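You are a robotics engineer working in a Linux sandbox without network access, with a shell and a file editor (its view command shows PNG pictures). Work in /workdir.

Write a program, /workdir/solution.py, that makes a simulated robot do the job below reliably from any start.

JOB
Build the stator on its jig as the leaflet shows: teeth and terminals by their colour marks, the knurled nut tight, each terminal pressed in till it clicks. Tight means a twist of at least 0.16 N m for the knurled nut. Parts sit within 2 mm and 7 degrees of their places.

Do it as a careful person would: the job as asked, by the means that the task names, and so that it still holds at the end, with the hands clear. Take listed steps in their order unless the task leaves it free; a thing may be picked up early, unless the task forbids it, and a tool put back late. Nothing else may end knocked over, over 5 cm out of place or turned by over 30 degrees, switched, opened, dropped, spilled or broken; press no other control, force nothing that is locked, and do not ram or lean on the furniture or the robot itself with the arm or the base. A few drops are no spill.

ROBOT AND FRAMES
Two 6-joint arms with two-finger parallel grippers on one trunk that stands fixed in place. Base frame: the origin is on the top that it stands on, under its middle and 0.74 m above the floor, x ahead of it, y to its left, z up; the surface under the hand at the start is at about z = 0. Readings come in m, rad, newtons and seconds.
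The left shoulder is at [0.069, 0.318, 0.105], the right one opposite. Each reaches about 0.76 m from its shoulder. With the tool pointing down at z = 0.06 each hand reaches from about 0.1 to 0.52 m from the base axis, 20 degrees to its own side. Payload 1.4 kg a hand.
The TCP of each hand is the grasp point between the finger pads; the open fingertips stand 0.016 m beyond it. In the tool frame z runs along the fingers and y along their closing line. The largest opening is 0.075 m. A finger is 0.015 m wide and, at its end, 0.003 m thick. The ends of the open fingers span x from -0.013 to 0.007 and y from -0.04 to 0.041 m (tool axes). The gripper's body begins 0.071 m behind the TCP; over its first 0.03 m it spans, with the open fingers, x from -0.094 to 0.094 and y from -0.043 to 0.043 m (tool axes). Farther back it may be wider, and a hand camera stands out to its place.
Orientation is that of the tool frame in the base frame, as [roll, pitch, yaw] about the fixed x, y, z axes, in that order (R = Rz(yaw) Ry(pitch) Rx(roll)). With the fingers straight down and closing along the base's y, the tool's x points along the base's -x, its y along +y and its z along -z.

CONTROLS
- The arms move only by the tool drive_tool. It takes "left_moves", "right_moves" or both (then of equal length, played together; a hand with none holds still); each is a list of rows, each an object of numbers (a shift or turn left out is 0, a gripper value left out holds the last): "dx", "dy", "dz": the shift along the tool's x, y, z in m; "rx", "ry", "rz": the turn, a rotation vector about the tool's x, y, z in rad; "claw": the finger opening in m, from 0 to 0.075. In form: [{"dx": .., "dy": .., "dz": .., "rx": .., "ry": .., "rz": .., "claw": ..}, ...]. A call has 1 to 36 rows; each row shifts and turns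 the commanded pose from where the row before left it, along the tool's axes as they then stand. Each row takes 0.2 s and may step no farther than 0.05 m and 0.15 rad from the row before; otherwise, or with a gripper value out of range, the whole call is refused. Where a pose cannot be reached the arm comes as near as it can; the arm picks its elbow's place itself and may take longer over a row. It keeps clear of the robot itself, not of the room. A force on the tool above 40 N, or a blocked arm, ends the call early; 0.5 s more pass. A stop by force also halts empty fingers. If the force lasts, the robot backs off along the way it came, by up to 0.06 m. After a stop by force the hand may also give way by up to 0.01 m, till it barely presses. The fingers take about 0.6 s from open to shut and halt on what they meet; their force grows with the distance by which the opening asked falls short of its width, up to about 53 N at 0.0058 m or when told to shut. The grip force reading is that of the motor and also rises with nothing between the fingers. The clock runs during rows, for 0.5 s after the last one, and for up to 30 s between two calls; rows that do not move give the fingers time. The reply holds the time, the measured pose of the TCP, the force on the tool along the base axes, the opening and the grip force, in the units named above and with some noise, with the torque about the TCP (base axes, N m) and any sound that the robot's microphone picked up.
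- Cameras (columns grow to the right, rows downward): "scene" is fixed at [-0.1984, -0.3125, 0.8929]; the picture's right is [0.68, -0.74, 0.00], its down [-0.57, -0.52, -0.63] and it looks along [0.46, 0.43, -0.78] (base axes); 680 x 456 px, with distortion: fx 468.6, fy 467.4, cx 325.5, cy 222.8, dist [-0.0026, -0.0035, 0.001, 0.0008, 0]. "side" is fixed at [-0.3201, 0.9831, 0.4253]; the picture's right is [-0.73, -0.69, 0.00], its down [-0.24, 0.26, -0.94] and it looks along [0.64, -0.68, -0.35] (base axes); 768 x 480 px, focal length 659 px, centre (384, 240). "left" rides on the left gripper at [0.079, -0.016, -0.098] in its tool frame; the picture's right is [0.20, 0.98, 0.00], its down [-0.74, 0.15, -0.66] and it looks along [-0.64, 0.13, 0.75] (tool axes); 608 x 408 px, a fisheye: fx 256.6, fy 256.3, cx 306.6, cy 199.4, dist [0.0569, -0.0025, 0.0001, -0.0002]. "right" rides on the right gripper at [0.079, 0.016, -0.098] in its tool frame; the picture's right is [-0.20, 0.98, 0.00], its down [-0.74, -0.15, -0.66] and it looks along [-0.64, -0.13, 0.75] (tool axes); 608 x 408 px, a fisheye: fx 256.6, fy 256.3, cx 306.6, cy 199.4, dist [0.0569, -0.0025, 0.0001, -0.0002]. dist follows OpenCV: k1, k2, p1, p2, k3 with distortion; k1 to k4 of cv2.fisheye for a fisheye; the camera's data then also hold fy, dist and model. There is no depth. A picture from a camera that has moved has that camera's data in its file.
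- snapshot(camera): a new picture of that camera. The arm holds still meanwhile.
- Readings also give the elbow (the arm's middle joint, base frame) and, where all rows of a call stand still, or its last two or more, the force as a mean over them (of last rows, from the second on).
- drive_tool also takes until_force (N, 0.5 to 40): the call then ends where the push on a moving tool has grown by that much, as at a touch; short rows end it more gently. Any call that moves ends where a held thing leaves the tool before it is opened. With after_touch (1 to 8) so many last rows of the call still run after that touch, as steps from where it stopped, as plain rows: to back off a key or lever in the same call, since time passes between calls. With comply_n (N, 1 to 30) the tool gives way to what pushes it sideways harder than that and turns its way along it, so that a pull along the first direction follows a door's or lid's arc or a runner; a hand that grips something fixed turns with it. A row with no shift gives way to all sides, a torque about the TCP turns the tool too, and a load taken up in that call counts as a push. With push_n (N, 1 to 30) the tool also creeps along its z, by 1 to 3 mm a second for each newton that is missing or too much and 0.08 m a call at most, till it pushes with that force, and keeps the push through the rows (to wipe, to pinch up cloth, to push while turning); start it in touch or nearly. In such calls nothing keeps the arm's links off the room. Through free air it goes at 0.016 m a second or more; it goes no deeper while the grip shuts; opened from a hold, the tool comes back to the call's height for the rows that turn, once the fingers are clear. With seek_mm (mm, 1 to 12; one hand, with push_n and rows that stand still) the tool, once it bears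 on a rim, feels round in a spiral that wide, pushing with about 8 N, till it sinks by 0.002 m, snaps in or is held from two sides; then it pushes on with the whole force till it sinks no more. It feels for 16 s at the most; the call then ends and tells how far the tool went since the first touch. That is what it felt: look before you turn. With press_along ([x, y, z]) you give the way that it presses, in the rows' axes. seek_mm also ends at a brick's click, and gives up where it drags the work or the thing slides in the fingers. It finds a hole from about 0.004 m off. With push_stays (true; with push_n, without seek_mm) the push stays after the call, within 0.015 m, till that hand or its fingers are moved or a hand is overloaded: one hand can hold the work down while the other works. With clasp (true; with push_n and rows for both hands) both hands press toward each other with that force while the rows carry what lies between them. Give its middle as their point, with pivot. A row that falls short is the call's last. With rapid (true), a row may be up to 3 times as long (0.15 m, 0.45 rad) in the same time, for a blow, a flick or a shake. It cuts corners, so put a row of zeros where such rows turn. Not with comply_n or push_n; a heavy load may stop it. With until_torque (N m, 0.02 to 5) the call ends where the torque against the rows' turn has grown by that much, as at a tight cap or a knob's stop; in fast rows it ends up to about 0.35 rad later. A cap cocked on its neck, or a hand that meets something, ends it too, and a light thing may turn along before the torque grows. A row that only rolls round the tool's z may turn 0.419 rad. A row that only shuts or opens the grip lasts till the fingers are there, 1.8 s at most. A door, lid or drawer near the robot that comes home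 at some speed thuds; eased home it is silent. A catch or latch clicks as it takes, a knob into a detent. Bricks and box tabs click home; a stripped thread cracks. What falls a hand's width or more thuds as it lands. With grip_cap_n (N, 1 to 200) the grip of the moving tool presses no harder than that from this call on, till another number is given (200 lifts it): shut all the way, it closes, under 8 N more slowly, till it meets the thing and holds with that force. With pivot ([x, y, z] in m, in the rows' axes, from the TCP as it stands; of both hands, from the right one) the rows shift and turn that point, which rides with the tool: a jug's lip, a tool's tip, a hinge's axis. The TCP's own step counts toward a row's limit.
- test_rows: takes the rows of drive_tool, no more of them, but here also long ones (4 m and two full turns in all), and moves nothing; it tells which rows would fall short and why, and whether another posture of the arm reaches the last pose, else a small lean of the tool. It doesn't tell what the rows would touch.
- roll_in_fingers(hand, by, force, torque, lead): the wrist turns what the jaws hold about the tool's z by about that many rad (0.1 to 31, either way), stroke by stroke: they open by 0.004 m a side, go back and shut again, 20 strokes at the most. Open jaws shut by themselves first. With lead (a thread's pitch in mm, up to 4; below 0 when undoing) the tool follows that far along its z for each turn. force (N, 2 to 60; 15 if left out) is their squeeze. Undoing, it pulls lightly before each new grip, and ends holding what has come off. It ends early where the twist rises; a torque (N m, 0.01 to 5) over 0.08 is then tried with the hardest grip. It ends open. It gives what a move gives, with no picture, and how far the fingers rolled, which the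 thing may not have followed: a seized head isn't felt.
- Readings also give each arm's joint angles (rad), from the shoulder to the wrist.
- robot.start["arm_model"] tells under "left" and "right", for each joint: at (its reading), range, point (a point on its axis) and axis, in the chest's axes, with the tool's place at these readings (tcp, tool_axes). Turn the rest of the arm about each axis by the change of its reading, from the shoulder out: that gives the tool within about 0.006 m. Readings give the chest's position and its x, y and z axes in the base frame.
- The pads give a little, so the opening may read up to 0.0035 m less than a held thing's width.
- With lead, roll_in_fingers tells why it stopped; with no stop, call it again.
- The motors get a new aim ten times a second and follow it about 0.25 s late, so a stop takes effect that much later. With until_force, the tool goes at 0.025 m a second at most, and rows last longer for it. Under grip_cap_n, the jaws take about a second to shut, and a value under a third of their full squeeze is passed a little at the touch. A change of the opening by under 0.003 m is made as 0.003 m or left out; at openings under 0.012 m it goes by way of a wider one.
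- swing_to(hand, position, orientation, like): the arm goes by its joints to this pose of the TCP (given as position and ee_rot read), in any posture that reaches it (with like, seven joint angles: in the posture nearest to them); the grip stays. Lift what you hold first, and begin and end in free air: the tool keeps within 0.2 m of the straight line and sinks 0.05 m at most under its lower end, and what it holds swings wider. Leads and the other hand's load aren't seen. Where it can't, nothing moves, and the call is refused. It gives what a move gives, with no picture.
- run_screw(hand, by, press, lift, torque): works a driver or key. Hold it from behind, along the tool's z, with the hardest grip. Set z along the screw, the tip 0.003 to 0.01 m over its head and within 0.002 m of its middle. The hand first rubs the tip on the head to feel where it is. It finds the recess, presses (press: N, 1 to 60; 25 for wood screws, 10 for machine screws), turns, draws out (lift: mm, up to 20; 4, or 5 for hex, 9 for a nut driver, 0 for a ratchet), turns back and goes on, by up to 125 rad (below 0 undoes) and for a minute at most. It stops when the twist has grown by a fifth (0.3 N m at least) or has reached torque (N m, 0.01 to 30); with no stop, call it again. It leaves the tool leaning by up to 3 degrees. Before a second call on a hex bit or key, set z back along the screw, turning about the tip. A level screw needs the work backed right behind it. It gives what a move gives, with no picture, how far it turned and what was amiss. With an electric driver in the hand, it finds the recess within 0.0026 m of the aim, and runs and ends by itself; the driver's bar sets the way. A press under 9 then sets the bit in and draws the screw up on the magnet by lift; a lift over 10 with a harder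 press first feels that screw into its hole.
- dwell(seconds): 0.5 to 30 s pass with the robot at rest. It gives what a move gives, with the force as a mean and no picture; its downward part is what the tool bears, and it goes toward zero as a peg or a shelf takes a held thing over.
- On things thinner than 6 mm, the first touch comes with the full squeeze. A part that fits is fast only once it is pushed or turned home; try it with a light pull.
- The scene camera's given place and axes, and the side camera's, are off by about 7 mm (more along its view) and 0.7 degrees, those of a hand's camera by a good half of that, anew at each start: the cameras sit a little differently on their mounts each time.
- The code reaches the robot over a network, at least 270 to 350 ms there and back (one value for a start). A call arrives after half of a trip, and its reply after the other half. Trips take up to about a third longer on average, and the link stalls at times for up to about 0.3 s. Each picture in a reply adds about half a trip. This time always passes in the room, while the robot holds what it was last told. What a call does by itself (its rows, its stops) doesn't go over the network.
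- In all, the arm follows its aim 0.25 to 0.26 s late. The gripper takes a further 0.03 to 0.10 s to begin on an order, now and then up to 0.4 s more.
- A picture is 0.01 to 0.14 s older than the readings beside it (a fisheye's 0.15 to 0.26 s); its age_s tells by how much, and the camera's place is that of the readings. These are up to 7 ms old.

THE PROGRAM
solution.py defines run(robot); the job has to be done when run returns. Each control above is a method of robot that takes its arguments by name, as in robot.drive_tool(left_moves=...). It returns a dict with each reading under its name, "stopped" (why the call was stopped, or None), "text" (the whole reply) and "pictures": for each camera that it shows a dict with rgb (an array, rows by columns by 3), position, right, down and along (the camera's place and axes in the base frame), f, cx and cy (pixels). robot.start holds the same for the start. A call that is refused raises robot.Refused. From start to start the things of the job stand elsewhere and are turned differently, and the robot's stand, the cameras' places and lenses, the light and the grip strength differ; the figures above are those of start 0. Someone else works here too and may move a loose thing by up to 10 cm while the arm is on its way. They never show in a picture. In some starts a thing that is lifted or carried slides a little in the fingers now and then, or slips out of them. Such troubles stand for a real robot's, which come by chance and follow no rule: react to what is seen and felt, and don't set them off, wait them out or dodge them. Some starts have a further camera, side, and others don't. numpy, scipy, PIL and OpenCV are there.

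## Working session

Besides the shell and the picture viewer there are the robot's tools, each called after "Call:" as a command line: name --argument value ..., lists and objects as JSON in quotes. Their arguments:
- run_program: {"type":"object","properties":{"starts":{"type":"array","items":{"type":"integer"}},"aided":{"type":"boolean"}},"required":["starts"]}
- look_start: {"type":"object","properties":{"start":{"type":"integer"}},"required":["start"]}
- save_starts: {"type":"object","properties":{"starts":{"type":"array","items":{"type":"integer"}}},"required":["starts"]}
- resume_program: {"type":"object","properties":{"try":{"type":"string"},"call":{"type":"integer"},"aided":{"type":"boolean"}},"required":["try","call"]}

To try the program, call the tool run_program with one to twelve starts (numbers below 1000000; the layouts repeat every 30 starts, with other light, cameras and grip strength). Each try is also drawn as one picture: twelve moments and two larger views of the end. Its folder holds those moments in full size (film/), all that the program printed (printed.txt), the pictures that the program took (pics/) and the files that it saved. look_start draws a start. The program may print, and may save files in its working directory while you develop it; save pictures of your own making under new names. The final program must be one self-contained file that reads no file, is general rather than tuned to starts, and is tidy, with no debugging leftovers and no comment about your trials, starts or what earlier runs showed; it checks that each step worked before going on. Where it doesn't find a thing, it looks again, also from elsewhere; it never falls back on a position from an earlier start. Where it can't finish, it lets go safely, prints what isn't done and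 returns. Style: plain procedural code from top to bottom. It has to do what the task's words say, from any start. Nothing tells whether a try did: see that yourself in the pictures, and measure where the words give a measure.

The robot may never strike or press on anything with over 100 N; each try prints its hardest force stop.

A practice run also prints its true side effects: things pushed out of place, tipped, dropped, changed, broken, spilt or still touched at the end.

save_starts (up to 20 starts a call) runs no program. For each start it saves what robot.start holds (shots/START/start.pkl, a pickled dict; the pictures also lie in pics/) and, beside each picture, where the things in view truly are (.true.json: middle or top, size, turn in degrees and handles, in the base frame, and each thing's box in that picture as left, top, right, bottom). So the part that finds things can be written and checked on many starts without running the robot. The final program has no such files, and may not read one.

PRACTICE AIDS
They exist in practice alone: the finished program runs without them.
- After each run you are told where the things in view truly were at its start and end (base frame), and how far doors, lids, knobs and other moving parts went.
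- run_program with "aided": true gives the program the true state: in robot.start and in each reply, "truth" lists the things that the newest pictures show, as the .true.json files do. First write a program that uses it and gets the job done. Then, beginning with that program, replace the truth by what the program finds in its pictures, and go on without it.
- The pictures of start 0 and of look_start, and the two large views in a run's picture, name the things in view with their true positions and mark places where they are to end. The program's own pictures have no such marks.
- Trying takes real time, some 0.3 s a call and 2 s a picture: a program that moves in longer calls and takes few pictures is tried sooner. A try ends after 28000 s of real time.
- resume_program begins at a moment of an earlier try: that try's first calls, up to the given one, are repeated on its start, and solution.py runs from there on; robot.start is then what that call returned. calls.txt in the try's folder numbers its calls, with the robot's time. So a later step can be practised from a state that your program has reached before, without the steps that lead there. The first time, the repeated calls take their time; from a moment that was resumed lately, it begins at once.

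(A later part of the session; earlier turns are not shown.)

```bash
cd /workdir; cat src/a_geometry.py src/b_models.py
```

```text
import cv2
import numpy as np
from scipy.linalg import block_diag
from scipy.optimize import least_squares
from scipy.spatial import ConvexHull
from scipy.spatial.transform import Rotation

inv, norm = np.linalg.inv, np.linalg.norm
MM = 0.001


# ---------------------------------------------------------------- poses (4 x 4, may be stacked)

def turn(axis, angle):
    c, s = np.cos(angle), np.sin(angle)
    T = np.zeros(np.shape(angle) + (4, 4)) + np.eye(4)
    i, j = (axis + 1) % 3, (axis + 2) % 3
    T[..., i, i], T[..., i, j], T[..., j, i], T[..., j, j] = c, -s, s, c
    return T


def rx(angle):
    return turn(0, angle)


def ry(angle):
    return turn(1, angle)


def rz(angle):
    return turn(2, angle)


def shift(x=0.0, y=0.0, z=0.0):
    p = np.stack(np.broadcast_arrays(x, y, z), -1)
    T = np.zeros(p.shape[:-1] + (4, 4)) + np.eye(4)
    T[..., :3, 3] = p
    return T


def twist(v):
    """The pose for a shift and a rotation vector."""
    T = shift(*v[:3])
    T[..., :3, :3] = Rotation.from_rotvec(np.array(v[3:6]).T).as_matrix()
    return T


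def untwist(T):
    return np.concatenate([T[..., :3, 3], Rotation.from_matrix(T[..., :3, :3]).as_rotvec()], -1)


def apply(T, points):
    return points @ np.swapaxes(T[..., :3, :3], -1, -2) + (T[..., None, :3, 3] if T.ndim > 2 else T[:3, 3])


def unit(v):
    return v / (norm(v, axis=-1, keepdims=True) + 1e-12)


def grid(*axes):
    return np.stack(np.meshgrid(*axes, indexing='ij'), -1).reshape(-1, len(axes))


def compose(A, B):
    """Every pose of A times every pose of B."""
    return (A.reshape(-1, 1, 4, 4) @ B.reshape(1, -1, 4, 4)).reshape(-1, 4, 4)


def around(count):
    return np.arange(count) * 2 * np.pi / count


DOWN = ry(np.pi)


# ---------------------------------------------------------------- the arms

SIDE = {'left': 1.0, 'right': -1.0}
LOW = np.array([-2.583, -1.536, 0.035, -1.536, 0.035, -2.059])
HIGH = np.array([3.019, 2.059, 3.054, 1.536, 3.107, 2.059])
WRIST_TO_TCP = shift(0.044, 0, 0.1662)


def foot(hand):
    return shift(0.06, 0.3 * SIDE[hand])


def links(hand, q):
    """The frames of shoulder, elbow, wrist pitch, wrist centre and tool."""
    s, q = SIDE[hand], np.moveaxis(q, -1, 0)
    shoulder = foot(hand) @ rz(-s * q[0]) @ shift(0.02, 0, 0.105) @ ry(q[1])
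    elbow = shoulder @ shift(z=0.264) @ ry(q[2] - np.pi / 2)
    pitch = elbow @ shift(0.245, 0, 0.06) @ ry(q[3] - np.pi / 2)
    wrist = pitch @ shift(z=-0.074) @ rx(s * (q[4] - np.pi / 2))
    return shoulder, elbow, pitch, wrist, wrist @ rz(s * q[5]) @ DOWN @ WRIST_TO_TCP


def forward(hand, q):
    return links(hand, q)[-1]


def inverse(hand, T):
    """The joint angles for a tool pose; NaN where it is too far."""
    s = SIDE[hand]
    wrist = inv(foot(hand) @ shift(z=0.105)) @ T @ inv(WRIST_TO_TCP)
    x, y, z = np.moveaxis(wrist[..., :3, 3], -1, 0)
    heading = np.arctan2(y, x)
    M = rz(-heading) @ wrist @ DOWN
    pitch = np.arctan2(M[..., 0, 2], M[..., 2, 2])
    r, z = np.hypot(x, y) - 0.02 + 0.074 * np.sin(pitch), z + 0.074 * np.cos(pitch)
    a, b, d = 0.264, np.hypot(0.245, 0.06), np.hypot(r, z)
    with np.errstate(invalid='ignore'):
        q2 = np.arctan2(r, z) - np.arccos((a * a + d * d - b * b) / (2 * a * d))
        q3 = np.arccos((d * d - a * a - b * b) / (2 * a * b)) + np.arctan2(0.06, 0.245)
    q5 = np.pi / 2 - s * np.arcsin(np.clip(M[..., 1, 2], -1, 1))
    q6 = s * np.arctan2(M[..., 1, 0], M[..., 1, 1])
    return np.stack([-s * heading, q2, q3, pitch + np.pi - q2 - q3, q5, q6], -1)


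def slack(q):
    """How far the nearest joint is from its limit; below 0 out of reach."""
    return np.nan_to_num(np.minimum(q - LOW, HIGH - q).min(-1), nan=-1.0)


# ---------------------------------------------------------------- shapes of the things (in mm)

RED, YELLOW, BLUE, COPPER, BRASS, GREEN, STEEL, DARK, METAL, PAPER, BACKGROUND = range(11)
COLOUR_NAMES = ('red', 'yellow', 'blue')
TINT = np.array([[170, 42, 38], [195, 155, 35], [38, 78, 165], [115, 58, 28], [135, 95, 35],
                 [30, 100, 52], [90, 90, 90], [42, 42, 42], [125, 125, 125], [220, 220, 220], [140, 140, 140]], float)


def box(x0, x1, half_y, z0, z1):
    return grid([x0, x1], [-half_y, half_y], [z0, z1])


def lathe(profile, x=0.0, y=0.0, sides=40):
    """The corners of a round body from (radius, height) pairs."""
    return np.array([[x + r * np.cos(a), y + r * np.sin(a), z] for r, z in profile for a in around(sides) + np.pi / sides])


def rod(radius, z0, z1, x=0.0, y=0.0, sides=32):
    return lathe([(radius, z0), (radius, z1)], x, y, sides)


def ring(profile, sides):
    corners = lathe(profile, sides=sides).reshape(len(profile), sides, 3)
    return [np.r_[corners[:, i - 1], corners[:, i]] for i in range(sides)]


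def shape(solids, step=1.5 * MM):
    """Convex solids (corners, material) as planes, with sample points on their edges and faces."""
    planes, edges, owner, skin = [], [], [], []
    rng = np.random.default_rng(0)
    for index, (corners, material) in enumerate(solids):
        hull = ConvexHull(np.array(corners, float) * MM)
        normals = hull.equations[:, :3]
        planes.append(np.unique(hull.equations.round(6), axis=0))
        for k, simplex in enumerate(hull.simplices):
            for j, other in enumerate(hull.neighbors[k]):
                if other > k and normals[k] @ normals[other] < 0.99999:
                    a, b = hull.points[np.delete(simplex, j)]
                    count = max(1, int(norm(b - a) / step + 0.5))
                    edges += [(a + (b - a) * (i + 0.5) / count, (b - a) / count, normals[k], normals[other]) for i in range(count)]
                    owner += [index] * count
            a, b, c = hull.points[simplex]
            count = int(norm(np.cross(b - a, c - a)) / 2 / (2.5 * step) ** 2 + rng.random())
            skin += [(*(w @ hull.points[simplex]), *normals[k], material) for w in rng.dirichlet([1, 1, 1], count)]
    most = max(map(len, planes))
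    skin = np.array(skin)
    return dict(planes=np.array([np.resize(p, (most, 4)) for p in planes]), edges=np.array(edges), owner=np.array(owner),
                material=np.array([m for _, m in solids] + [BACKGROUND]), corners=[np.array(c, float) * MM for c, _ in solids],
                skin=skin[:, :3], normals=skin[:, 3:6], paint=skin[:, 6].astype(int), patch=(2.5 * step) ** 2)


def first_hit(model, eye, rays):
    """Which solid each ray meets first (-1: none), and after how many ray lengths."""
    planes = model['planes']
    slope = (rays @ planes[..., :3].reshape(-1, 3).T).reshape(len(rays), *planes.shape[:2])
    t = -(planes[..., 3] + planes[..., :3] @ eye) / np.where(np.abs(slope) < 1e-12, 1e-12, slope)
    enter, leave = np.where(slope < 0, t, 0).max(2), np.where(slope >= 0, t, np.inf).min(2)
    enter = np.where(enter < leave, enter, np.inf)
    return np.where(np.isfinite(enter.min(1)), enter.argmin(1), -1), enter.min(1)



SIGHT_LINES = unit(grid(*[np.arange(-2, 3)] * 3)[np.abs(grid(*[np.arange(-2, 3)] * 3)).max(1) == 2])


def part(solids, step=1.5 * MM, count=260):
    """A shape with a few points on its outside, and how much of each shows along every line of sight."""
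    model = shape(solids, step)
    planes, lifted = model['planes'], model['skin'] + 0.2 * MM * model['normals']
    bare = np.nonzero((np.einsum('spk,nk->nsp', planes[..., :3], lifted) + planes[..., 3]).max(2).min(1) > 0)[0]
    bare = np.random.default_rng(0).permutation(bare)
    share = np.minimum(1, count / 3 / np.bincount(model['paint'][bare]).clip(1))[model['paint'][bare]]
    chosen = np.random.default_rng(1).random(len(bare)) < share
    bare, area = bare[chosen], model['patch'] / share[chosen]
    dots, normals = model['skin'][bare], model['normals'][bare]
    shows = []
    for line in SIGHT_LINES:
        alike = [model['material'][first_hit(model, line, dots + 1.2 * MM * aside - line)[0]] == model['paint'][bare]
                 for aside in np.linalg.svd(line[None])[2][[1, 2, 1, 2]] * [[1], [1], [-1], [-1]]]
        shows.append(area * np.maximum(normals @ line, 0) * (first_hit(model, line, dots - line)[1] > 0.9995) * np.mean(alike, 0) ** 3)
    corners = np.concatenate(model['corners'])
    extremes = corners[np.unique((corners @ SIGHT_LINES.T).argmax(0))]
    return dict(model, dots=dots, paint=model['paint'][bare], shows=np.array(shows, np.float32), hull=extremes,
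                outer=np.r_[extremes, dots[::2]], middle=(corners.min(0) + corners.max(0)) / 2)


def tooth(colour):
    """A wound tooth, its foot at the origin and its back toward x."""
    back = [(np.sqrt(51.74 ** 2 - y * y) - 39, y, z) for y in np.linspace(-12.75, 12.75, 7) for z in (8.6, 48.2)]
    coil = [(x, side * (1.7 + 4 * np.cos(a)), z + up * 4 * np.sin(a))
            for x in (-4.4, 4.45) for side in (1, -1) for z, up in ((52, 1), (5.3, -1)) for a in (0, 0.5, 1, 1.57)]
    return part([(box(-8.7, -6.4, 7.3, 8.6, 48.2), STEEL), (np.r_[back, grid([6.45], [-11.6, 11.6], [8.6, 48.2])], STEEL),
                 (box(-6.4, -4.4, 7.1, 0, 60.5), colour), (box(4.45, 6.45, 7.2, 0, 60.5), colour),
                 (box(0.75, 4.45, 7.2, 58.7, 60.5), colour), (coil, COPPER)])


def sleeve():
    handles = [np.r_[box(58 * s, 84 * s, 7, 8, 28), box(58 * s, 84 * s, 5, 6, 30), box(58 * s, 86 * s, 5, 8, 28)] for s in (1, -1)]
    return part([(c, METAL) for c in ring([(52.7, 0), (59, 0), (59, 29), (58, 30), (52.7, 30)], 36)] + [(c, DARK) for c in handles], 3 * MM)


def mandrel():
    return part([(lathe([(29.3, 0), (29.3, 50.5), (28.3, 51.5)]), STEEL),
                 (lathe([(11.4, 51.5), (11.4, 63.5), (10.4, 64.5)], sides=24), METAL), (rod(3.5, 64.5, 82, sides=12), METAL)], 2 * MM)


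SOCKETS = {colour: rz(np.radians(angle)) @ shift(0.035) for colour, angle in ((RED, 180), (YELLOW, -60), (BLUE, 60))}


def board():
    sockets = [(rod(6.75, 2, 11.5, *T[:2, 3] / MM, 20), colour) for colour, T in SOCKETS.items()]
    return part([(rod(46.7, 0, 2, sides=48), GREEN), (rod(18.1, 2, 15.3), DARK)] + sockets)


def nut():
    return part([(lathe([(13.4, 4.5), (14.6, 5.7), (14.6, 19.2), (13.4, 20.4)], sides=32), BRASS), (rod(11.2, 0, 4.5), STEEL)])


def terminal(colour):
    """A terminal, the tip of its long pin at the origin."""
    return part([(lathe([(5.85, 8), (5.85, 29), (4.85, 30)], sides=20), colour),
                 (lathe([(1.6, 0), (2.4, 0.8), (2.4, 8)], sides=12), BRASS), (rod(2.1, 30, 34.6, sides=12), BRASS)], 0.8 * MM)
```

```bash
cd /workdir; cat src/f_motion.py src/h_planning.py
```

```text
# ---------------------------------------------------------------- keeping clear

THINGS = []       # the parts of the job
FIXTURES = []     # what else stands on the table
ARM = {hand: dict(opening=0.075, holds=None, grip=None, sag=np.zeros(6), way=np.zeros(6), push=0.0) for hand in SIDE}
FINGER = shape(fingers(0.0, [TIP])[:1], 4 * MM), shape(fingers(0.0, [ROOT])[:1], 9 * MM)
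FINGER_BALLS = np.concatenate([np.c_[points, np.full(len(points), radius)] for part, radius in zip(FINGER, (0, 2 * MM))
                               for points in (part['edges'][:, 0], part['skin'], part['corners'][0])])
PALM_BALLS = np.r_[grid([-0.08, -0.046, -0.012], [-0.028, 0, 0.028], [-0.075], [0.023]),
                   [[-0.044, 0, -0.12, 0.036], [0.035, 0, -0.125, 0.02], [0.082, 0.016, -0.112, 0.02], [0.082, -0.016, -0.112, 0.02]]]


def body(solids, pose):
    return dict(model=shape(solids, 10 * MM), pose=pose)


def hand_balls(opening, rough=False):
    finger = FINGER_BALLS[::6] + [0, 0, 0, 3 * MM] if rough else FINGER_BALLS
    finger = finger + [0, opening / 2, 0, 0]
    return np.r_[finger, finger * [1, -1, 1, 1], PALM_BALLS]


def true_links(hand, q):
    return [foot_error(hand, ERROR[hand]) @ frame for frame in links(hand, q + ERROR[hand][:6])]


def link_balls(frames):
    """Balls along the upper arm (the first five), the forearm and the wrist."""
    shoulder, elbow, pitch, wrist, _ = frames
    points = [apply(shoulder, grid([0], [0], np.linspace(0, 0.264, 5))), apply(elbow, grid(np.linspace(0.06, 0.2, 3), [0], [0.05])),
              apply(pitch, grid([0], [0], [0, -0.04])), apply(wrist, np.zeros((1, 3)))]
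    return np.concatenate(points, -2), np.r_[[0.04] * 8, 0.048, 0.048, 0.045]


def gap_to(bodies, points, radii=0.0, enough=0.03):
    """For each set of balls (sets x balls x 3), its least distance from the bodies."""
    radii = np.broadcast_to(radii, points.shape[:2])
    gap = np.full(points.shape[:2], enough)
    low, high = (points - radii[..., None]).min((0, 1)) - enough, (points + radii[..., None]).max((0, 1)) + enough
    for other in bodies:
        corners = apply(other['pose'], np.concatenate(other['model']['corners']))
        if (corners.min(0) > high).any() or (corners.max(0) < low).any():
            continue
        near = np.maximum(corners.min(0) - points, points - corners.max(0)).max(-1) < np.minimum(gap + radii, radii + enough)
        planes = other['model']['planes']
        depth = apply(inv(other['pose']), points[near]) @ planes[..., :3].reshape(-1, 3).T + planes[..., 3].ravel()
        gap[near] = np.minimum(gap[near], depth.reshape(-1, *planes.shape[:2]).max(2).min(1) - radii[near])
    return gap.min(1)


def surroundings(*without):
    held = [arm['holds'] for arm in ARM.values()]
    return FIXTURES + [t for t in THINGS if t['pose'] is not None and not any(t is other for other in (*held, *without))]


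def clearance(hand, q, opening, bodies, load=None, rough=False, floor=0.0):
    """For each posture, how near the arm, the hand and its load come to the bodies, the table and the arm itself."""
    frames, balls = true_links(hand, q), hand_balls(opening, rough)
    arm, arm_radii = link_balls(frames)
    if load is not None:
        balls = np.r_[np.c_[load, np.zeros(len(load))], balls]
    points, radii = np.concatenate([apply(frames[-1], balls[:, :3]), arm[:, 5:]], 1), np.r_[balls[:, 3], arm_radii[5:]]
    palm = slice(-len(PALM_BALLS) - 6, -6)
    own = norm(points[:, palm, None] - arm[:, None, :5], axis=-1) - radii[palm, None] - arm_radii[:5]
    return np.min([gap_to(bodies, points, radii), (points[..., 2] - radii).min(1) - floor, own.min((1, 2))], axis=0)


def other_hand(hand):
    return 'left' if hand == 'right' else 'right'


def gap_between_arms(hand, q):
    sets = []
    for name, joints in ((hand, q), (other_hand(hand), ARM[other_hand(hand)]['aim'][None])):
        frames = true_links(name, joints)
        arm, radii = link_balls(frames)
        tool = apply(frames[-1], np.array([[-0.04, 0, -0.07], [0.08, 0, -0.1], [0, 0, 0.01]]))
        sets.append((np.concatenate([arm, tool], 1), np.r_[radii, 0.08, 0.03, 0.06]))
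    (mine, my_radii), (theirs, their_radii) = sets
    return (norm(mine[:, :, None] - theirs[0], axis=-1) - my_radii[:, None] - their_radii).min((1, 2))


def load_points(hand):
    thing = ARM[hand]['holds']
    return None if thing is None else apply(ARM[hand]['grip'], thing['model']['outer'])


# ---------------------------------------------------------------- moving

ROW_KEYS = ('dx', 'dy', 'dz', 'rx', 'ry', 'rz')
OVER_TEETH, OVER_ALL = 0.072, 0.13
CRUISE = dict(height=OVER_ALL)    # the hands travel above things that may have been moved or not seen yet
FRICTION = np.array([2.4, 4.8, 3.4, 2.5, 2.3, 2.2]) / 1000    # the angle by which each moving joint trails its aim
STIFFNESS = np.array([80, 80, 80, 10, 10, 10])    # of the joints, in N m per rad
SOUNDS = []


class Mishap(Exception):
    """A step went otherwise than planned and has to be planned anew."""


def read_joints(reply, hand):
    T = shift(*reply[hand + '_position'])
    T[:3, :3] = Rotation.from_euler('xyz', reply[hand + '_ee_rot']).as_matrix()
    return inverse(hand, T)


def note(reply, hand, guided=False):
    """Take in a reply. After a stop, or a move that the robot guided itself, its command is only roughly known."""
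    arm = ARM[hand]
    arm.update(joints=read_joints(reply, hand), width=reply[hand + '_grip_width'], reply=reply)
    SOUNDS.append(reply.get('heard') or '')
    if guided or reply.get('stopped') or 'out of reach' in reply.get('text', ''):
        arm.update(aim=arm['joints'], sent=arm['joints'], push=0.0, adrift=True)
    if arm['holds'] and arm['opening'] == 0 and arm['width'] < 3 * MM:
        thing, arm['holds'] = arm['holds'], None
        thing.update(pose=None, near=here(hand)[:3, 3], sure=False)
        raise Mishap(f"the {thing['name']} has slipped out of the fingers")
    return reply


def here(hand):
    return tool_pose(hand, ARM[hand]['joints'])


def send(robot, hand, rows, **options):
    for first in range(0, len(rows), 36):
        try:
            reply = note(robot.drive_tool(**{hand + '_moves': rows[first:first + 36]}, **options), hand)
        except robot.Refused as refusal:
            note(ARM[hand]['reply'], hand, guided=True)
            raise Mishap(f'a move was refused: {refusal}')
        if reply['stopped']:
            break
    return reply


def drive(robot, hand, postures, opening=None, touching=False, push=0.0, **options):
    """Drive through these postures, one a row, making up for the joints' sag and friction. In free air the sag is measured anew.
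    push: how hard the held thing is pressed down meanwhile; it is built up or let off before the move."""
    arm, aims = ARM[hand], [ARM[hand]['sent']]
    ramp = np.linspace(arm['push'], push, 1 + int(np.ceil(abs(push - arm['push']) / 4)))[1:]
    postures = np.clip(np.r_[np.tile(arm['aim'], (len(ramp), 1)), postures], LOW + 0.01, HIGH - 0.01)
    steps = np.diff(np.r_[[arm['joints']], postures], axis=0)
    steps[0] *= np.abs(steps[0]) > 0.0012
    for posture, step, force in zip(postures, steps, np.r_[ramp, np.full(len(postures), push)]):
        arm['way'] = np.clip(arm['way'] + step / 0.0008, -1, 1)
        lead = FRICTION * arm['way'] - arm['sag'] + (force * pressing(hand, posture) if force else 0)
        aims.append(np.clip(posture + lead, LOW + 0.002, HIGH - 0.002))
    poses = forward(hand, np.array(aims))
    steps_of_tool = untwist(inv(poses[:-1]) @ poses[1:])
    pieces = np.ceil(np.maximum(norm(steps_of_tool[:, :3], axis=1) / 0.049, norm(steps_of_tool[:, 3:], axis=1) / 0.149) + 1e-9).astype(int)
    poses = forward(hand, np.concatenate([aims[:1]] + [np.linspace(a, b, n + (n > 1) + 1)[1:] for a, b, n in zip(aims, aims[1:], pieces)]))
    rows = [dict(zip(ROW_KEYS, map(float, step))) for step in untwist(inv(poses[:-1]) @ poses[1:])] + [dict(dx=0.0)]
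    if opening is not None:
        rows[0]['claw'] = arm['opening'] = float(opening)
    arm.update(aim=postures[-1], sent=aims[-1], push=push)
    reply = send(robot, hand, rows, **options)
    SPY.servo.append((hand, touching, arm['holds'] and arm['holds']['kind'], arm['aim'], arm['sent'], arm['joints'], arm['way'], arm['sag'], steps[-3:], np.abs(steps).sum(0)))
    if not touching and not len(ramp):
        arm['sag'] = np.clip(arm['sag'] + (arm['joints'] - arm['aim']) * (1.0 if np.abs(steps).sum() > 0.3 else 0.6), -0.035, 0.035)
    return reply


def pressing(hand, q):
    """How far each joint's command has to lead to press the held thing straight down with one newton."""
    heights = (tool_pose(hand, q + 1e-5 * np.eye(7, 6)) @ ARM[hand]['grip'])[:, 2, 3]
    return (heights[6] - heights[:6]) / 1e-5 / STIFFNESS


def anchor(robot, hand):
    """Give the robot's command a known pose again."""
    arm = ARM[hand]
    aim = np.clip(arm['joints'] - arm['sag'], LOW + 0.01, HIGH - 0.01)
    T = forward(hand, aim)
    try:
        note(robot.swing_to(hand=hand, position=T[:3, 3].tolist(), orientation=Rotation.from_matrix(T[:3, :3]).as_euler('xyz').tolist(),
                            like=[float(q) for q in arm['reply'][hand + '_joint angles']]), hand)
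        arm.update(aim=arm['joints'], sent=aim, adrift=False)
    except robot.Refused:
        pass


def timed(hand, path, speed):
    """Postures along a fine path, a row's time apart, setting off and arriving gently."""
    poses = forward(hand, path)
    steps = untwist(inv(poses[:-1]) @ poses[1:])
    rows = np.maximum(norm(steps[:, :3], axis=1) / (0.2 * speed), norm(steps[:, 3:], axis=1) / min(0.14, 1.2 * speed))
    rows = np.r_[0, np.cumsum(rows + 1e-9)]
    count = int(np.ceil(rows[-1] + 1.2))
    pace = np.minimum(np.minimum(np.arange(count) + 1, count - np.arange(count) - 0.3) / 2, 1)
    while pace.sum() < rows[-1]:
        pace = np.insert(pace, len(pace) // 2, 1)
    return np.stack([np.interp(np.cumsum(pace) / pace.sum() * rows[-1], rows, q) for q in path.T], 1)


def through(corners, step=0.05):
    """A fine path through these postures, straight in the joints."""
    legs = [np.linspace(a, b, 2 + int(np.abs((b - a) * [1, 1, 1, 0.7, 0.7, 0.4]).max() / step))[1:] for a, b in zip(corners, corners[1:])]
    return np.concatenate([corners[:1]] + legs)


def perches(hand, q):
    """A posture and ever higher ones above it, drawn in and leaning out as far as need be."""
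    T, found = forward(hand, q), [q]
    outward = rz(-SIDE[hand] * q[0])
    radius = (inv(foot(hand) @ outward) @ T)[0, 3]
    for rise, pull in ((0.025, 0.0), (0.05, 0.1), (0.08, 0.3), (0.11, 0.6), (0.15, 1.0)):
        place = shift(*T[:3, 3]) @ outward @ shift((0.27 - radius) * pull, 0, rise)
        options = inverse(hand, place @ ry(-np.arange(0, 1.2, 0.06)) @ inv(shift(*T[:3, 3]) @ outward) @ T)
        found += list(options[slack(options) > 0.03][:1])
    return found


def route(hand, goal, opening):
    """The shortest way to a posture that keeps clear of everything, else the widest one."""
    start, bodies, load = ARM[hand]['aim'], surroundings(), load_points(hand)
    ups, downs = perches(hand, start), perches(hand, goal)
    underside = hand_balls(opening, True)[:, :3] if load is None else np.r_[hand_balls(opening, True)[:, :3], load]
    best = (-np.inf, None)
    for i, j in sorted(grid(range(len(ups)), range(len(downs))).tolist(), key=lambda pair: sum(pair) + 0.3 * max(pair)):
        path = through(np.array([start, ups[i], downs[j], goal]))
        tools = tool_pose(hand, path)
        from_ends, heights = tools[:, None, :3, 3] - tools[[0, -1], :3, 3], apply(tools, underside)[..., 2].min(1)
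        margin = 0.2 * (heights + 5 * MM - np.minimum(CRUISE['height'], (heights[[0, -1]] + 0.6 * norm(from_ends[..., :2], axis=2)).min(1))).min()
        if margin > best[0]:
            gaps = np.minimum(clearance(hand, path, opening, bodies, load, True, -0.005), gap_between_arms(hand, path))
            margin = min(margin, (gaps - np.minimum(0.02, (gaps[[0, -1]] + 0.15 * norm(from_ends, axis=2)).min(1) - 2 * MM)).min())
            best = max(best, (margin, path), key=lambda way: way[0])
        if best[0] >= 0:
            break
    return best[1], best[0]


def travel(robot, hand, goal, opening=None, speed=0.22):
    """Go to a posture through free air. False if the arm doesn't get there."""
    for _ in range(3 if np.isfinite(goal).all() else 0):
        if ARM[hand]['adrift']:
            anchor(robot, hand)
        path, margin = route(hand, goal, max(ARM[hand]['opening'], opening or 0))
        reply = drive(robot, hand, timed(hand, path, speed), opening)
        dbg('   travel', hand, round(margin * 1e3, 1), mm(inv(forward(hand, goal)) @ forward(hand, ARM[hand]['joints'])), (ARM[hand]['sag'] * 1e3).round())
        if reply['stopped']:
            CRUISE['height'] = OVER_ALL
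        elif norm((forward(hand, ARM[hand]['joints']) - forward(hand, goal))[:3, 3]) < 0.012:
            return True
    return False


def go_to(robot, hand, pose, opening=None):
    """Travel to a pose of the tool, with the other arm out of the way."""
    park(robot, other_hand(hand))
    if not travel(robot, hand, joints_for(hand, pose), opening):
        raise Mishap(f"the {hand} hand doesn't get to its place")


def glide(robot, hand, *poses, speed=0.08, **options):
    """Move the tool in short straight lines through these true poses."""
    corners = np.array([ARM[hand]['aim']] + [joints_for(hand, T) for T in poses])
    corners = corners[np.isfinite(corners).all(1)]
    path = [corners[:1]]
    for a, b in zip(forward(hand, corners), forward(hand, corners[1:])):
        path.append(inverse(hand, a @ twist(np.outer(untwist(inv(a) @ b), np.linspace(0.1, 1, 10)))))
    path = np.concatenate(path)
    path = np.clip(path[np.isfinite(path).all(1)], LOW + 0.002, HIGH - 0.002)
    return drive(robot, hand, timed(hand, path, speed) if len(path) > 1 else path, **options)


def home_in(robot, hand, pose, within=0.7 * MM, tries=3, speed=0.05, point=(0.0, 0.0, 0.01)):
    """Move to a pose and correct till a point in the tool frame has come to rest near enough to its place."""
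    for _ in range(tries):
        glide(robot, hand, pose, speed=speed)
        miss = apply(here(hand), np.array(point)) - apply(pose, np.array(point))
        dbg('   home', (miss * 1e3).round(1))
        if norm(miss * [1, 1, 0.6]) < within:
            break
    return norm(miss)


def set_opening(robot, hand, opening):
    ARM[hand]['opening'] = opening
    return send(robot, hand, [dict(claw=float(opening)), dict(dx=0.0)])


def look(robot, hand):
    picture = robot.snapshot(camera=hand)['pictures'][hand]
    view = make_view(hand, picture, ARM[hand]['width'])
    ARM[hand]['joints'] = view['joints']
    return view


def posture(hand, heading, radius, height, lean):
    """The tool at a heading (outward is positive) and distance from the arm's foot, leaning out."""
    return inverse(hand, foot(hand) @ rz(heading * SIDE[hand]) @ shift(radius, 0, height) @ ry(-lean) @ DOWN)


def park(robot, hand):
    goal = posture(hand, 0.9, 0.24, 0.2, 0.3)
    if np.abs(goal - ARM[hand]['aim']).max() > 0.05:
        travel(robot, hand, goal)


# ---------------------------------------------------------------- grips, and which hand takes a thing where

HOVER = 0.025
ELBOW_ROOM = 0.012    # how much wider than a thing the fingers open to take it
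TOOTH_FACES = [(0, 0, 0.0127, 0.01, 0.0255), (np.pi, 0, 0.0087, 0.012, 0.0146),    # turn, offset, top, depth and width of a hold on each side
               (np.pi / 2, 0.002, 0.0127, 0.017, 0.0214), (-np.pi / 2, 0.002, 0.0127, 0.017, 0.0214)]
PAD = np.array([(x, 0, 15.7 - up) for up in range(30) for x in np.arange(6.7, -4.2 - 0.92 * up, -0.9)]) * MM


def pinch(places, degrees, depth, width, cost=0.0, best=15, final=True):
    """Grips that reach depth down from the top of each place and close along its y, tilted about that line."""
    tilts = np.radians(degrees)
    turned = DOWN @ ry(-tilts)
    pads = apply(turned, PAD)
    lowest = pads[..., 2].min(1)
    aside = np.average(pads[..., 0], 1, pads[..., 2] < lowest[:, None] + depth)
    tools = compose(places, shift(-aside, 0, -depth - lowest) @ turned)
    costs = np.resize(cost + 0.4 * (tilts - np.radians(best)) ** 2, len(tools))
    return [dict(tool=tool, width=width, cost=c, final=final) for tool, c in zip(tools, costs)]


def list_grips(kind):
    """The ways to hold a kind of thing; only the final ones will do to build it in."""
    tilts, both = np.arange(-20, 55, 10), rz(around(2))
    if kind == 'tooth':
        head = shift(z=0.0605)
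        return (pinch(head @ rz(np.pi / 2) @ both, np.arange(-5, 40, 10), 0.0095, 0.0129)
                + pinch(head @ rz(np.pi / 2) @ both, [-50, -40, -30, -20, 45, 55, 65], 0.0105, 0.0129, final=False)
                + pinch(head @ both, np.arange(-55, 70, 10), 0.0105, 0.0143, 0.1, final=False)
                + [grip for up, x, top, depth, width in TOOTH_FACES
                   for grip in pinch(shift(x, 0, 0.036) @ rz(up) @ ry(np.pi / 2) @ shift(z=top) @ both, np.arange(-50, 55, 10), depth, width, 0.15, final=False)])
    if kind == 'sleeve':
        return (pinch(both @ shift(0.074, 0, 0.03), tilts, 0.02, 0.014) + pinch(both @ shift(0.074, 0, 0.03) @ rz(np.pi), tilts, 0.02, 0.014)
                + pinch(compose(rz(around(12)) @ shift(0, 0.0558, 0.03), both), tilts, 0.02, 0.0063, 0.1, final=False))
    if kind == 'mandrel':
        return pinch(shift(z=0.0645) @ rz(around(12)), tilts, 0.011, 0.0228)
    if kind == 'board':
        return pinch(shift(z=0.0153) @ rz(around(24)), tilts, 0.0105, 0.0362)
    if kind == 'nut':
        return pinch(shift(z=0.0204) @ rz(around(12)), [0], 0.013, 0.0292, best=0) + pinch(shift(z=0.0204) @ rz(around(12)), tilts, 0.013, 0.0292, final=False)
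    belly = shift(-0.006, 0, 0.0205) @ ry(-np.pi / 2)
    return pinch(belly @ rz(np.pi), [44, 47, 50], 0.0105, 0.0117, best=50) + pinch(belly @ both, np.arange(-25, 40, 10), 0.0105, 0.0117, final=False)


def usable_grips(thing):
    """The grips at which the hand touches the thing with its pads alone, as arrays."""
    model = thing['model']
    if 'grips' not in model:
        grips = [g for g in list_grips(thing['kind']) for balls in [np.r_[hand_balls(g['width'] + 3 * MM), hand_balls(g['width'] + ELBOW_ROOM + 3 * MM)]]
                 if gap_to([dict(model=model, pose=inv(g['tool']))], balls[None, :, :3], balls[:, 3])[0] > 0]
        model['grips'] = {key: np.array([g[key] for g in grips]) for key in grips[0]}
    return model['grips']


def ease(q):
    """How far a posture is from the joints' limits, from the stretched arm and from one so folded that the hand meets it."""
    folded = q[..., 2] + 0.51 * q[..., 3] + 0.25 * np.exp(-q[..., 5] ** 2)
    return np.minimum(slack(q), np.nan_to_num(np.minimum(q[..., 2] - 0.42, 3.22 - folded), nan=-1.0))


def free_spots(thing, count=45):
    """Poses, spread over the table, in which a thing could be set down for a while."""
    cells = grid(np.arange(0.13, 0.47, 0.015), JIG['pose'][1, 3] + np.arange(-0.5, 0.5, 0.015), [0.005])
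    radius = norm(thing['model']['hull'][:, :2], axis=1).max() + (0.04 if thing['kind'] in ('tooth', 'terminal') else 0.015)
    room = gap_to(surroundings(thing), cells[:, None], enough=radius + 0.02) - radius
    cells, room = cells[room > min(0, room.max() - 0.01)], room[room > min(0, room.max() - 0.01)]
    chosen = [room.argmax()]
    while len(chosen) < min(count, len(cells)):
        chosen.append((norm(cells[:, None] - cells[chosen], axis=2).min(1) + room).argmax())
    rests = [FALLEN_TERMINAL if thing['kind'] == 'terminal' else np.eye(4)]
    if thing['kind'] == 'tooth' and not is_upright(thing['pose']):
        rests.append(max((lying(*side) for side in TOOTH_SIDES), key=lambda rest: rest[2, :3] @ thing['pose'][2, :3]))
    return compose(shift(*cells[chosen, :2].T), compose(rz(around(12)), np.array(rests)))


def reach_costs(hand, ways, grips):
    """The cost of each grip at each place (poses on the way there, the place itself last), and the postures."""
    q = joints_for(hand, ways[:, :, None] @ grips['tool'])
    room = ease(q).min(1)
    return np.where(room > 0.03, grips['cost'] / 2 + 0.4 * np.clip(1 - room / 0.2, 0, 1) ** 2, np.inf), q


def crowding(hand, q, widths, bodies, least):
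    """The cost of coming near to other things with the hand in these postures (steps x grips x joints)."""
    gaps = np.zeros(len(widths))
    for width in set(widths):
        these = widths == width
        gaps[these] = clearance(hand, q[:, these].reshape(-1, 6), width, bodies, floor=-0.006).reshape(len(q), -1).min(0)
    return np.where(gaps > least, 0.6 * np.clip(1 - (gaps - least) / 0.008, 0, 1) ** 2, np.inf)


def plan(things, goals, lead_in, hands=tuple(SIDE)):
    """The first carry on the cheapest way to bring one of these like things to one of the goals, by way of the table if need be."""
    grips, hover = usable_grips(things[0]), shift(z=np.array([HOVER, HOVER / 2, 0]))
    for stops in (np.zeros((0, 4, 4)), None):
        stops = free_spots(min(things, key=lambda t: t['pose'][2, 2])) if stops is None else stops
        rests = np.r_[[t['pose'] for t in things], stops]
        ways = np.r_[hover @ rests[:, None], [[goal @ lead_in, hover[0] @ goal, goal] for goal in goals]]
        places, ends = ways[:, -1, :3, 3], np.arange(len(ways)) >= len(rests)
        costs, postures = map(np.array, zip(*[reach_costs(hand, ways, grips) for hand in SIDE]))
        costs[:, ends] += np.where(grips['final'], 0, np.inf) + np.array([0 if hand in hands else np.inf for hand in SIDE])[:, None, None]
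        costs += np.array([0.5 * norm(places - foot(hand)[:3, 3], axis=1) for hand in SIDE])[..., None]
        for i, thing in enumerate(things):
            costs[:, i] += 0.7 * thing['failures']
            for h, g in thing['shunned']:
                costs[h, i, g] += 1.5
        checked = set()
        while (steps := cheapest_chain(costs, ends, len(things))):
            thing, fresh = things[steps[0][1]], {(h, node) for h, a, b, _ in steps for node in (a, b)} - checked
            if not fresh:
                h, _, node, g = steps[0]
                if len(steps) == 1 and steps_cost(costs, steps) > 2.2 and not len(stops):
                    break
                return dict(thing=thing, hand=list(SIDE)[h], grip=(h, g), tool=grips['tool'][g], width=grips['width'][g], room=ELBOW_ROOM,
                            target=ways[node, -1], goal=node - len(rests) if ends[node] else None)
            for h, node in fresh:
                usable = np.isfinite(costs[h, node])
                costs[h, node, usable] += crowding(list(SIDE)[h], postures[h, node][:, usable], grips['width'][usable] + ELBOW_ROOM * (not ends[node]),
                                                   surroundings(thing), -0.5 * MM if ends[node] else 1.5 * MM)
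            checked |= fresh
    return None


def steps_cost(costs, steps):
    return sum(costs[h, a, g] + costs[h, b, g] for h, a, b, g in steps)


def cheapest_chain(costs, ends, starts):
    """Carries (hand, from, to, grip) from one of the first places to an end; costs are by hand, place and grip."""
    to_go = np.where(ends, 0.0, np.inf)
    for _ in range(4):
        onward = (costs + to_go[:, None])[:, starts:]
        total = 1 + costs + onward.min(1, keepdims=True)
        to_go = np.where(ends, 0.0, total.min((0, 2)))
    node, steps = to_go[:starts].argmin(), []
    while np.isfinite(to_go[node]) and not ends[node] and len(steps) < 5:
        h, g = np.unravel_index(total[:, node].argmin(), total[:, node].shape)
        steps.append((h, node, starts + onward[h, :, g].argmin(), g))
        node = steps[-1][2]
    return steps
```

```bash
cd /workdir; cat src/i_handling.py src/j_building.py
```

```text
# ---------------------------------------------------------------- taking and putting down

def lose(thing):
    thing.update(pose=None, near=middle(thing), sure=False, fitted=False)


def search(robot, views=()):
    """Look again for the things whose places aren't known: first from nearby, then all over the table."""
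    lost = [t for t in THINGS if t['pose'] is None]
    spots = [t['near'] for t in lost if t['near'] is not None]
    centre, views = (spots[0] if spots else JIG['pose'][:3, 3]), list(views)
    stations = [(hand, posture(hand, heading + np.random.uniform(-0.15, 0.15), *place)) for hand in SIDE for heading, *place in SWEEP]
    stations.sort(key=lambda s: norm(apply(forward(*s) @ mount(s[0]), np.array([0, 0, 0.25])) - centre))
    CRUISE['height'] = OVER_ALL
    for group, patch in ((stations[:4], (centre[:2], (0.17, 0.17))), (stations[4:], (JIG['pose'][:2, 3], TABLE))):
        for hand, goal in sorted(group, key=lambda s: (s[0], s[1][0])):
            park(robot, other_hand(hand))
            travel(robot, hand, goal, 0.075)
            views.append(look(robot, hand))
        find_things(views, *patch)
        dbg('search', [(t['name'], t['pose'] is not None and middle(t).round(3), round(t['merit'], 2)) for t in lost])
        if all(t['pose'] is not None for t in lost if t['near'] is not None) and spots:
            break
    for thing in lost:
        thing['near'] = None
    CRUISE['height'] = OVER_TEETH


def inspect(robot, hand, thing, unsure=0.005):
    """Look at a resting thing from close by and bring its pose up to date."""
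    view, before = look(robot, hand), thing['pose']
    view['free'] = view['open']
    support, share = settle(thing, [view], unsure, True)
    dbg('inspect', thing['name'], support, share, mm(inv(before) @ thing['pose']))
    if support < 0.2 or share < 0.5:
        lose(thing)
        raise Mishap(f"the {thing['name']} isn't where it was seen")


def look_across(robot, thing, hands=tuple(SIDE)):
    """Bring a camera to where it sees a long thing side-on. Gives that hand, or None."""
    place, options = middle(thing), []
    tools = shift(*place) @ compose(compose(rz(around(12)), ry(np.radians(np.arange(-70, 35, 14)))), DOWN @ shift(z=np.array([-0.045, -0.075])))
    for hand in hands:
        q, sight = joints_for(hand, tools), unit((tools @ mount(hand))[:, :3, 3] - place)
        costs = np.abs(sight @ thing['pose'][:3, 2]) + 8 * norm(tools[:, :3, 3] - place, axis=1) + 2 * norm(place - foot(hand)[:3, 3])
        q, costs = q[ease(q) > 0.1], (costs + 0.1 * norm(q - ARM[hand]['aim'], axis=1))[ease(q) > 0.1]
        if len(q):
            clear = clearance(hand, q, 0.045, surroundings()) > 0.012
            options += zip(costs[clear], [hand] * len(q), q[clear].tolist())
    if not options:
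        return None
    _, hand, goal = min(options)
    park(robot, other_hand(hand))
    travel(robot, hand, np.array(goal), 0.045)
    return hand


def built_in(*without):
    return [(t['model'], t['pose']) for t in THINGS if t['fitted'] and not any(t is other for other in without)]


def regard_load(hand, view, unsure=1.0):
    """Measure how the thing lies in the fingers: near where it was, or farther off if it has slid. False if it doesn't look as it should.
    A terminal shows end-on, where its edges may mislead; only its colour tells that it has slid."""
    arm = ARM[hand]
    model, pose, end_on = arm['holds']['model'], view['tool'] @ arm['grip'], arm['holds']['kind'] == 'terminal'
    spread, pads = np.array([0.0015, 0.0006, 0.0015, 0.012, 0.05, 0.015]), view['tool'] @ shift(z=0.011)
    poses, supports = zip(*[fit(model, pose, [view], spread * size, pads, built_in())
                            for size in (unsure * np.array([1, 1, 1, 1, 0.2 if end_on else 1, 1]), 3.0)])
    shares = agreement(model, np.array(poses), [view])[0]
    best = np.argmax((shares + [0.08, 0]) if end_on else (supports + 0.4 * shares + [0.05, 0]))
    dbg('load', best, np.round(supports, 2), shares.round(2), mm(inv(pose) @ poses[best]))
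    arm['grip'] = inv(view['tool']) @ poses[best]
    return supports[best] > 0.15


def held(hand):
    return here(hand) @ ARM[hand]['grip']


def carry(robot, hand, *poses, **options):
    """Move the held thing through these poses."""
    return glide(robot, hand, *[pose @ inv(ARM[hand]['grip']) for pose in poses], **options)


def rise(robot, hand):
    glide(robot, hand, shift(z=HOVER) @ here(hand), speed=0.06)


def touch_down(robot, hand, pose):
    """Lower the tool through a pose till it meets something, by 9 mm too deep at most."""
    home_in(robot, hand, shift(z=0.009) @ pose, 1.5 * MM, 2)
    for depth in (0.0, 0.003, 0.006, 0.009):
        glide(robot, hand, shift(z=-depth) @ pose, speed=0.025, touching=True)
        dbg('down', depth, (here(hand) - pose)[:3, 3].round(4), ARM[hand]['reply'][hand + '_ft_force'])
        if (here(hand) - pose)[2, 3] + depth > 2.5 * MM:
            break


def pick(robot, step):
    """Take a thing as planned and lift it."""
    hand, thing, arm = step['hand'], step['thing'], ARM[step['hand']]
    opening, planned = step['width'] + step['room'], thing['pose']
    go_to(robot, hand, shift(z=HOVER) @ planned @ step['tool'], opening)
    inspect(robot, hand, thing)
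    if norm(apply(thing['pose'], thing['model']['hull']) - apply(planned, thing['model']['hull']), axis=1).max() > 0.012:
        raise Mishap(f"the {thing['name']} lies otherwise than it seemed")
    grasp = thing['pose'] @ step['tool']
    home_in(robot, hand, shift(z=0.6 * HOVER) @ grasp, 2 * MM)
    if thing['kind'] == 'terminal':
        touch_down(robot, hand, grasp)
        glide(robot, hand, shift(z=0.5 * MM) @ here(hand), speed=0.03, touching=True)
    else:
        home_in(robot, hand, grasp, 1.0 * MM)
    inspect(robot, hand, thing, 0.002)
    off = untwist(inv(here(hand)) @ thing['pose'] @ step['tool'])
    dbg('grip off', mm(twist(off)))
    set_opening(robot, hand, 0.0)
    dbg('shut', arm['width'], arm['reply'][hand + '_grip_force'])
    if abs(arm['width'] + 1 * MM - step['width']) > 3.5 * MM:
        set_opening(robot, hand, opening)
        glide(robot, hand, shift(z=HOVER) @ grasp)
        thing['shunned'].append(step['grip'])
        raise Mishap(f"the fingers missed the {thing['name']}")
    arm.update(holds=thing, grip=twist(off * [1, 0, 1, 0, 1, 0]) @ inv(step['tool']))
    glide(robot, hand, shift(z=HOVER) @ grasp, speed=0.06)
    regard_load(hand, look(robot, hand))


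def let_go(robot, hand, widen=0.009):
    """Take the load off the arm, open the fingers and rise from the thing."""
    arm = ARM[hand]
    glide(robot, hand, here(hand), speed=0.03, touching=True)
    arm['holds']['pose'], arm['holds'] = held(hand), None
    set_opening(robot, hand, arm['width'] + 1 * MM + widen)
    rise(robot, hand)


def put_down(robot, hand, target):
    """Lower the held thing till the table bears it, and let go."""
    arm, thing = ARM[hand], ARM[hand]['holds']
    go_to(robot, hand, shift(z=HOVER) @ target @ inv(arm['grip']))
    regard_load(hand, look(robot, hand))
    touch_down(robot, hand, target @ inv(arm['grip']))
    let_go(robot, hand)
    thing['pose'] = shift(*(thing['pose'] - target)[:3, 3]) @ target
    inspect(robot, hand, thing)


def set_aside(robot, hand):
    """Put the held thing down on the handiest free spot, else back where it was taken."""
    arm, thing = ARM[hand], ARM[hand]['holds']
    spots = free_spots(thing)
    costs, postures = reach_costs(hand, shift(z=np.array([HOVER, 0])) @ spots[:, None], dict(tool=inv(arm['grip'])[None], cost=np.zeros(1)))
    usable = np.isfinite(costs[:, 0])
    spots, costs, postures = spots[usable], costs[usable, 0], postures[usable, :, 0].swapaxes(0, 1)
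    costs += crowding(hand, postures, np.full(len(spots), arm['width'] + ELBOW_ROOM), surroundings(), 1.5 * MM) + norm(spots[:, :3, 3] - [0.3, 0.2 * SIDE[hand], 0], axis=1)
    put_down(robot, hand, spots[costs.argmin()] if np.isfinite(costs).any() else thing['pose'])
# ---------------------------------------------------------------- building in

BOARD_PLACE = shift(z=0.0767)
NUT_SEAT = shift(z=0.0153)    # on the board
PITCH, THREAD = 1.25 * MM, 7.5 * MM
BESIDE_SOCKET = shift(-0.03, 0, 0.02)


def in_hand(hand, view):
    return [(ARM[hand]['holds']['model'], view['tool'] @ ARM[hand]['grip'])] if ARM[hand]['holds'] else []


def locate(hand, view, goal):
    """A goal as this picture shows it, going by the jig's marks."""
    seen, support = fit(MARK_SPOTS, JIG['pose'], [view], [0.002, 0.002, 0.002, 0.006, 0.006, 0.008], goal, built_in() + in_hand(hand, view))
    dbg('locate', support, mm(inv(goal) @ seen @ inv(JIG['pose']) @ goal))
    return seen @ inv(JIG['pose']) @ goal if support > 0.15 else goal


def work_in(robot, hand, goal, rim, lean, aside):
    """Bring the held thing down to its goal: leaning, so that one edge dips in first, then sideways, and then upright.
    rim: the height at which it meets its counterpart. aside: where it begins. Gives how high it stays above the goal."""
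    def height():
        return (inv(goal) @ held(hand))[2, 3]

    grip, lean = ARM[hand]['grip'], twist([0, 0, 0, -lean[1], lean[0], 0])
    home_in(robot, hand, goal @ shift(*aside, rim + 0.005) @ lean @ inv(grip), speed=0.03, point=grip[:3, 3])
    for along in (0.0, 0.004, 0.008):
        carry(robot, hand, goal @ shift(*aside - along * unit(aside), rim - 0.0035) @ lean, speed=0.015, touching=True)
        dbg('   rim', mm(inv(goal @ shift(z=rim)) @ held(hand)), ARM[hand]['reply'][hand + '_ft_force'])
        if height() < rim - 0.0018:
            break
    else:
        return rim
    for z in np.linspace(rim, -0.0035, 2 + int(rim / 0.012))[1:]:
        carry(robot, hand, goal @ shift(z=z), speed=0.02, touching=True)
        dbg('   at', round(z * 1e3, 1), mm(inv(goal) @ held(hand)), ARM[hand]['reply'][hand + '_ft_force'])
        if height() > max(z + 0.006, 0.003):
            break
    return height()


def fit_tooth(robot, hand, goal):
    beside = [(inv(goal) @ pose)[1, 3] for _, pose in built_in() if norm(pose[:3, 3] - goal[:3, 3]) < 0.025]
    for attempt in range(6):
        view = look(robot, hand)
        if not regard_load(hand, view, 0.5) and not attempt:
            return False
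        seen = locate(hand, view, goal)
        if not attempt:
            carry(robot, hand, seen @ shift(0.02, 0, 0.015), seen @ shift(0.004, 0, 0.015), speed=0.04)
        toward = np.array([1.0, (-1 if sum(beside) > 0.01 else 1) * (-1) ** (attempt // 2) * (0.5 if len(beside) > 1 else 0.85)])
        if work_in(robot, hand, seen, 0.0086, 0.06 * toward, -toward * MM) < 2 * MM:
            return True
        carry(robot, hand, shift(z=0.005) @ held(hand), seen @ shift(0.002, 0, 0.015), speed=0.03)
    return False


def fit_round(robot, hand, goal, rim, lean, aside, find=locate, seated=0.0035):
    """Slide a round part into or over its counterpart; aside is below 0 for one that goes inside."""
    for attempt in range(6):
        view = look(robot, hand)
        regard_load(hand, view)
        seen = find(hand, view, goal)
        if not attempt:
            home_in(robot, hand, seen @ shift(z=rim + 0.018) @ inv(ARM[hand]['grip']), 2 * MM, point=ARM[hand]['grip'][:3, 3])
            view = look(robot, hand)
            regard_load(hand, view)
            seen = find(hand, view, goal)
        toward = (rz(attempt * 2.4) @ inv(goal) @ foot(hand))[:2, 3]
        if work_in(robot, hand, seen, rim, -lean * unit(toward), -aside * unit(toward)) < seated:
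            return True
        carry(robot, hand, shift(z=0.005) @ held(hand), seen @ shift(z=rim + 0.008), speed=0.03)
    return False


def part_named(name):
    return next(t for t in THINGS if t['name'] == name)


def fit_sleeve(robot, hand, goal):
    return fit_round(robot, hand, goal, 0.0396, 0.025, 1 * MM)


def fit_mandrel(robot, hand, goal):
    return fit_round(robot, hand, goal, 0.0396, 0.035, -1 * MM)


def fit_board(robot, hand, goal):
    return fit_round(robot, hand, goal, 0.013, 0.04, 0.5 * MM)


def regard_board(hand, view, unsure_height=0.0003):
    """Measure the board against the jig's marks. Gives its place and its pose as this picture shows them."""
    board, home = part_named('board'), JIG['pose'] @ BOARD_PLACE
    place = locate(hand, view, home)
    turned = place @ inv(home) @ board['pose'] @ rz(around(72))
    guess = turned[(agreement(board['model'], turned, [view])[0] + 0.03 * np.eye(72)[0]).argmax()]
    others = [(model, place @ inv(home) @ pose) for model, pose in built_in(board)] + in_hand(hand, view)
    seen, support = fit(board['model'], guess, [view], [0.0015, 0.0015, unsure_height, 0.001, 0.001, 0.04], guess, others)
    dbg('board', support, mm(inv(place) @ seen), truths())
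    if support < 0.15:
        return place, place @ inv(home) @ board['pose']
    moved = home @ twist(untwist(inv(place) @ seen) * [1, 1, 0, 0, 0, 1]) @ inv(board['pose'])
    for thing in THINGS:
        if thing['fitted'] and thing['kind'] in ('board', 'nut', 'terminal'):
            thing['pose'] = moved @ thing['pose']
    return place, seen


def locate_on_board(hand, view, goal):
    """A goal on the stud or in a socket, as this picture shows the board."""
    board = regard_board(hand, view, 0.002)[1]
    return shift(*(board @ spot_on_board(ARM[hand]['holds']) - goal)[:3, 3]) @ goal


def spot_on_board(thing):
    return NUT_SEAT @ shift(z=THREAD) if thing['kind'] == 'nut' else SOCKETS[thing['colour']] @ shift(z=0.0035)


def fit_nut(robot, hand, goal):
    return fit_round(robot, hand, goal, 0.0065, 0.04, 0.5 * MM, locate_on_board)


def press_home(robot, hand, seat):
    """Lower the held terminal till it meets something, and press it till it clicks. False if it doesn't."""
    def height():
        return (inv(seat) @ held(hand))[2, 3]

    grip = ARM[hand]['grip']
    home_in(robot, hand, seat @ shift(z=0.017) @ inv(grip), speed=0.03, point=grip[:3, 3])
    SOUNDS.clear()
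    for z in np.arange(0.011, -0.012, -0.003):
        carry(robot, hand, seat @ shift(z=z), speed=0.02, touching=True)
        dbg('   at', z, mm(inv(seat) @ held(hand)), ARM[hand]['reply'][hand + '_ft_force'], SOUNDS[-1])
        if height() > z + 0.006:
            break
    for push in (5, 10, 15, 20, 25):
        if not any('snap' in sound for sound in SOUNDS):
            carry(robot, hand, seat @ shift(z=height() - 2 * MM), speed=0.02, touching=True, push=push)
            dbg('   press', push, mm(inv(seat) @ held(hand)), ARM[hand]['reply'][hand + '_ft_force'], SOUNDS[-1])
    carry(robot, hand, seat @ shift(z=height()), speed=0.02, touching=True)
    return any('snap' in sound for sound in SOUNDS)


def fit_terminal(robot, hand, goal):
    """The held terminal is looked at beside its socket, which has the same colour."""
    for aside in np.array([[0, 0], [1, 0], [-1, 0], [0, 0.8], [0, -0.8]]) * 1.8 * MM:
        view = look(robot, hand)
        regard_load(hand, view, 0.0)
        seen = locate_on_board(hand, view, goal)
        carry(robot, hand, seen @ BESIDE_SOCKET, seen @ shift(z=0.02), speed=0.04)
        seen = locate_on_board(hand, look(robot, hand), goal) @ shift(*aside)
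        dbg('over socket', truths((ARM[hand]['holds']['name'], 'board')))
        if press_home(robot, hand, seen):
            return True
        carry(robot, hand, seen @ shift(z=0.02), seen @ BESIDE_SOCKET, speed=0.03)
    return False


def sits_well(robot, hand, thing):
    """Look whether a part that has just been let go stands in its place. If not, it counts as a loose thing again."""
    view = look(robot, hand)
    if thing['kind'] in ('board', 'nut', 'terminal'):
        seen = regard_board(hand, view)[1] @ inv(part_named('board')['pose']) @ thing['pose']
    else:
        seen = locate(hand, view, thing['pose'])
    others = [(model, seen @ inv(thing['pose']) @ pose) for model, pose in built_in(thing)]
    pose, support = fit(thing['model'], seen, [view], [0.001, 0.001, 0.002, 0.02, 0.02, 0.02], seen, others)
    share = agreement(thing['model'], pose[None], [view])[0][0]
    dbg('SITS', thing['name'], support, share, mm(inv(seen) @ pose), truths((thing['name'],)) if thing['kind'] != 'tooth' else '')
    return True
```

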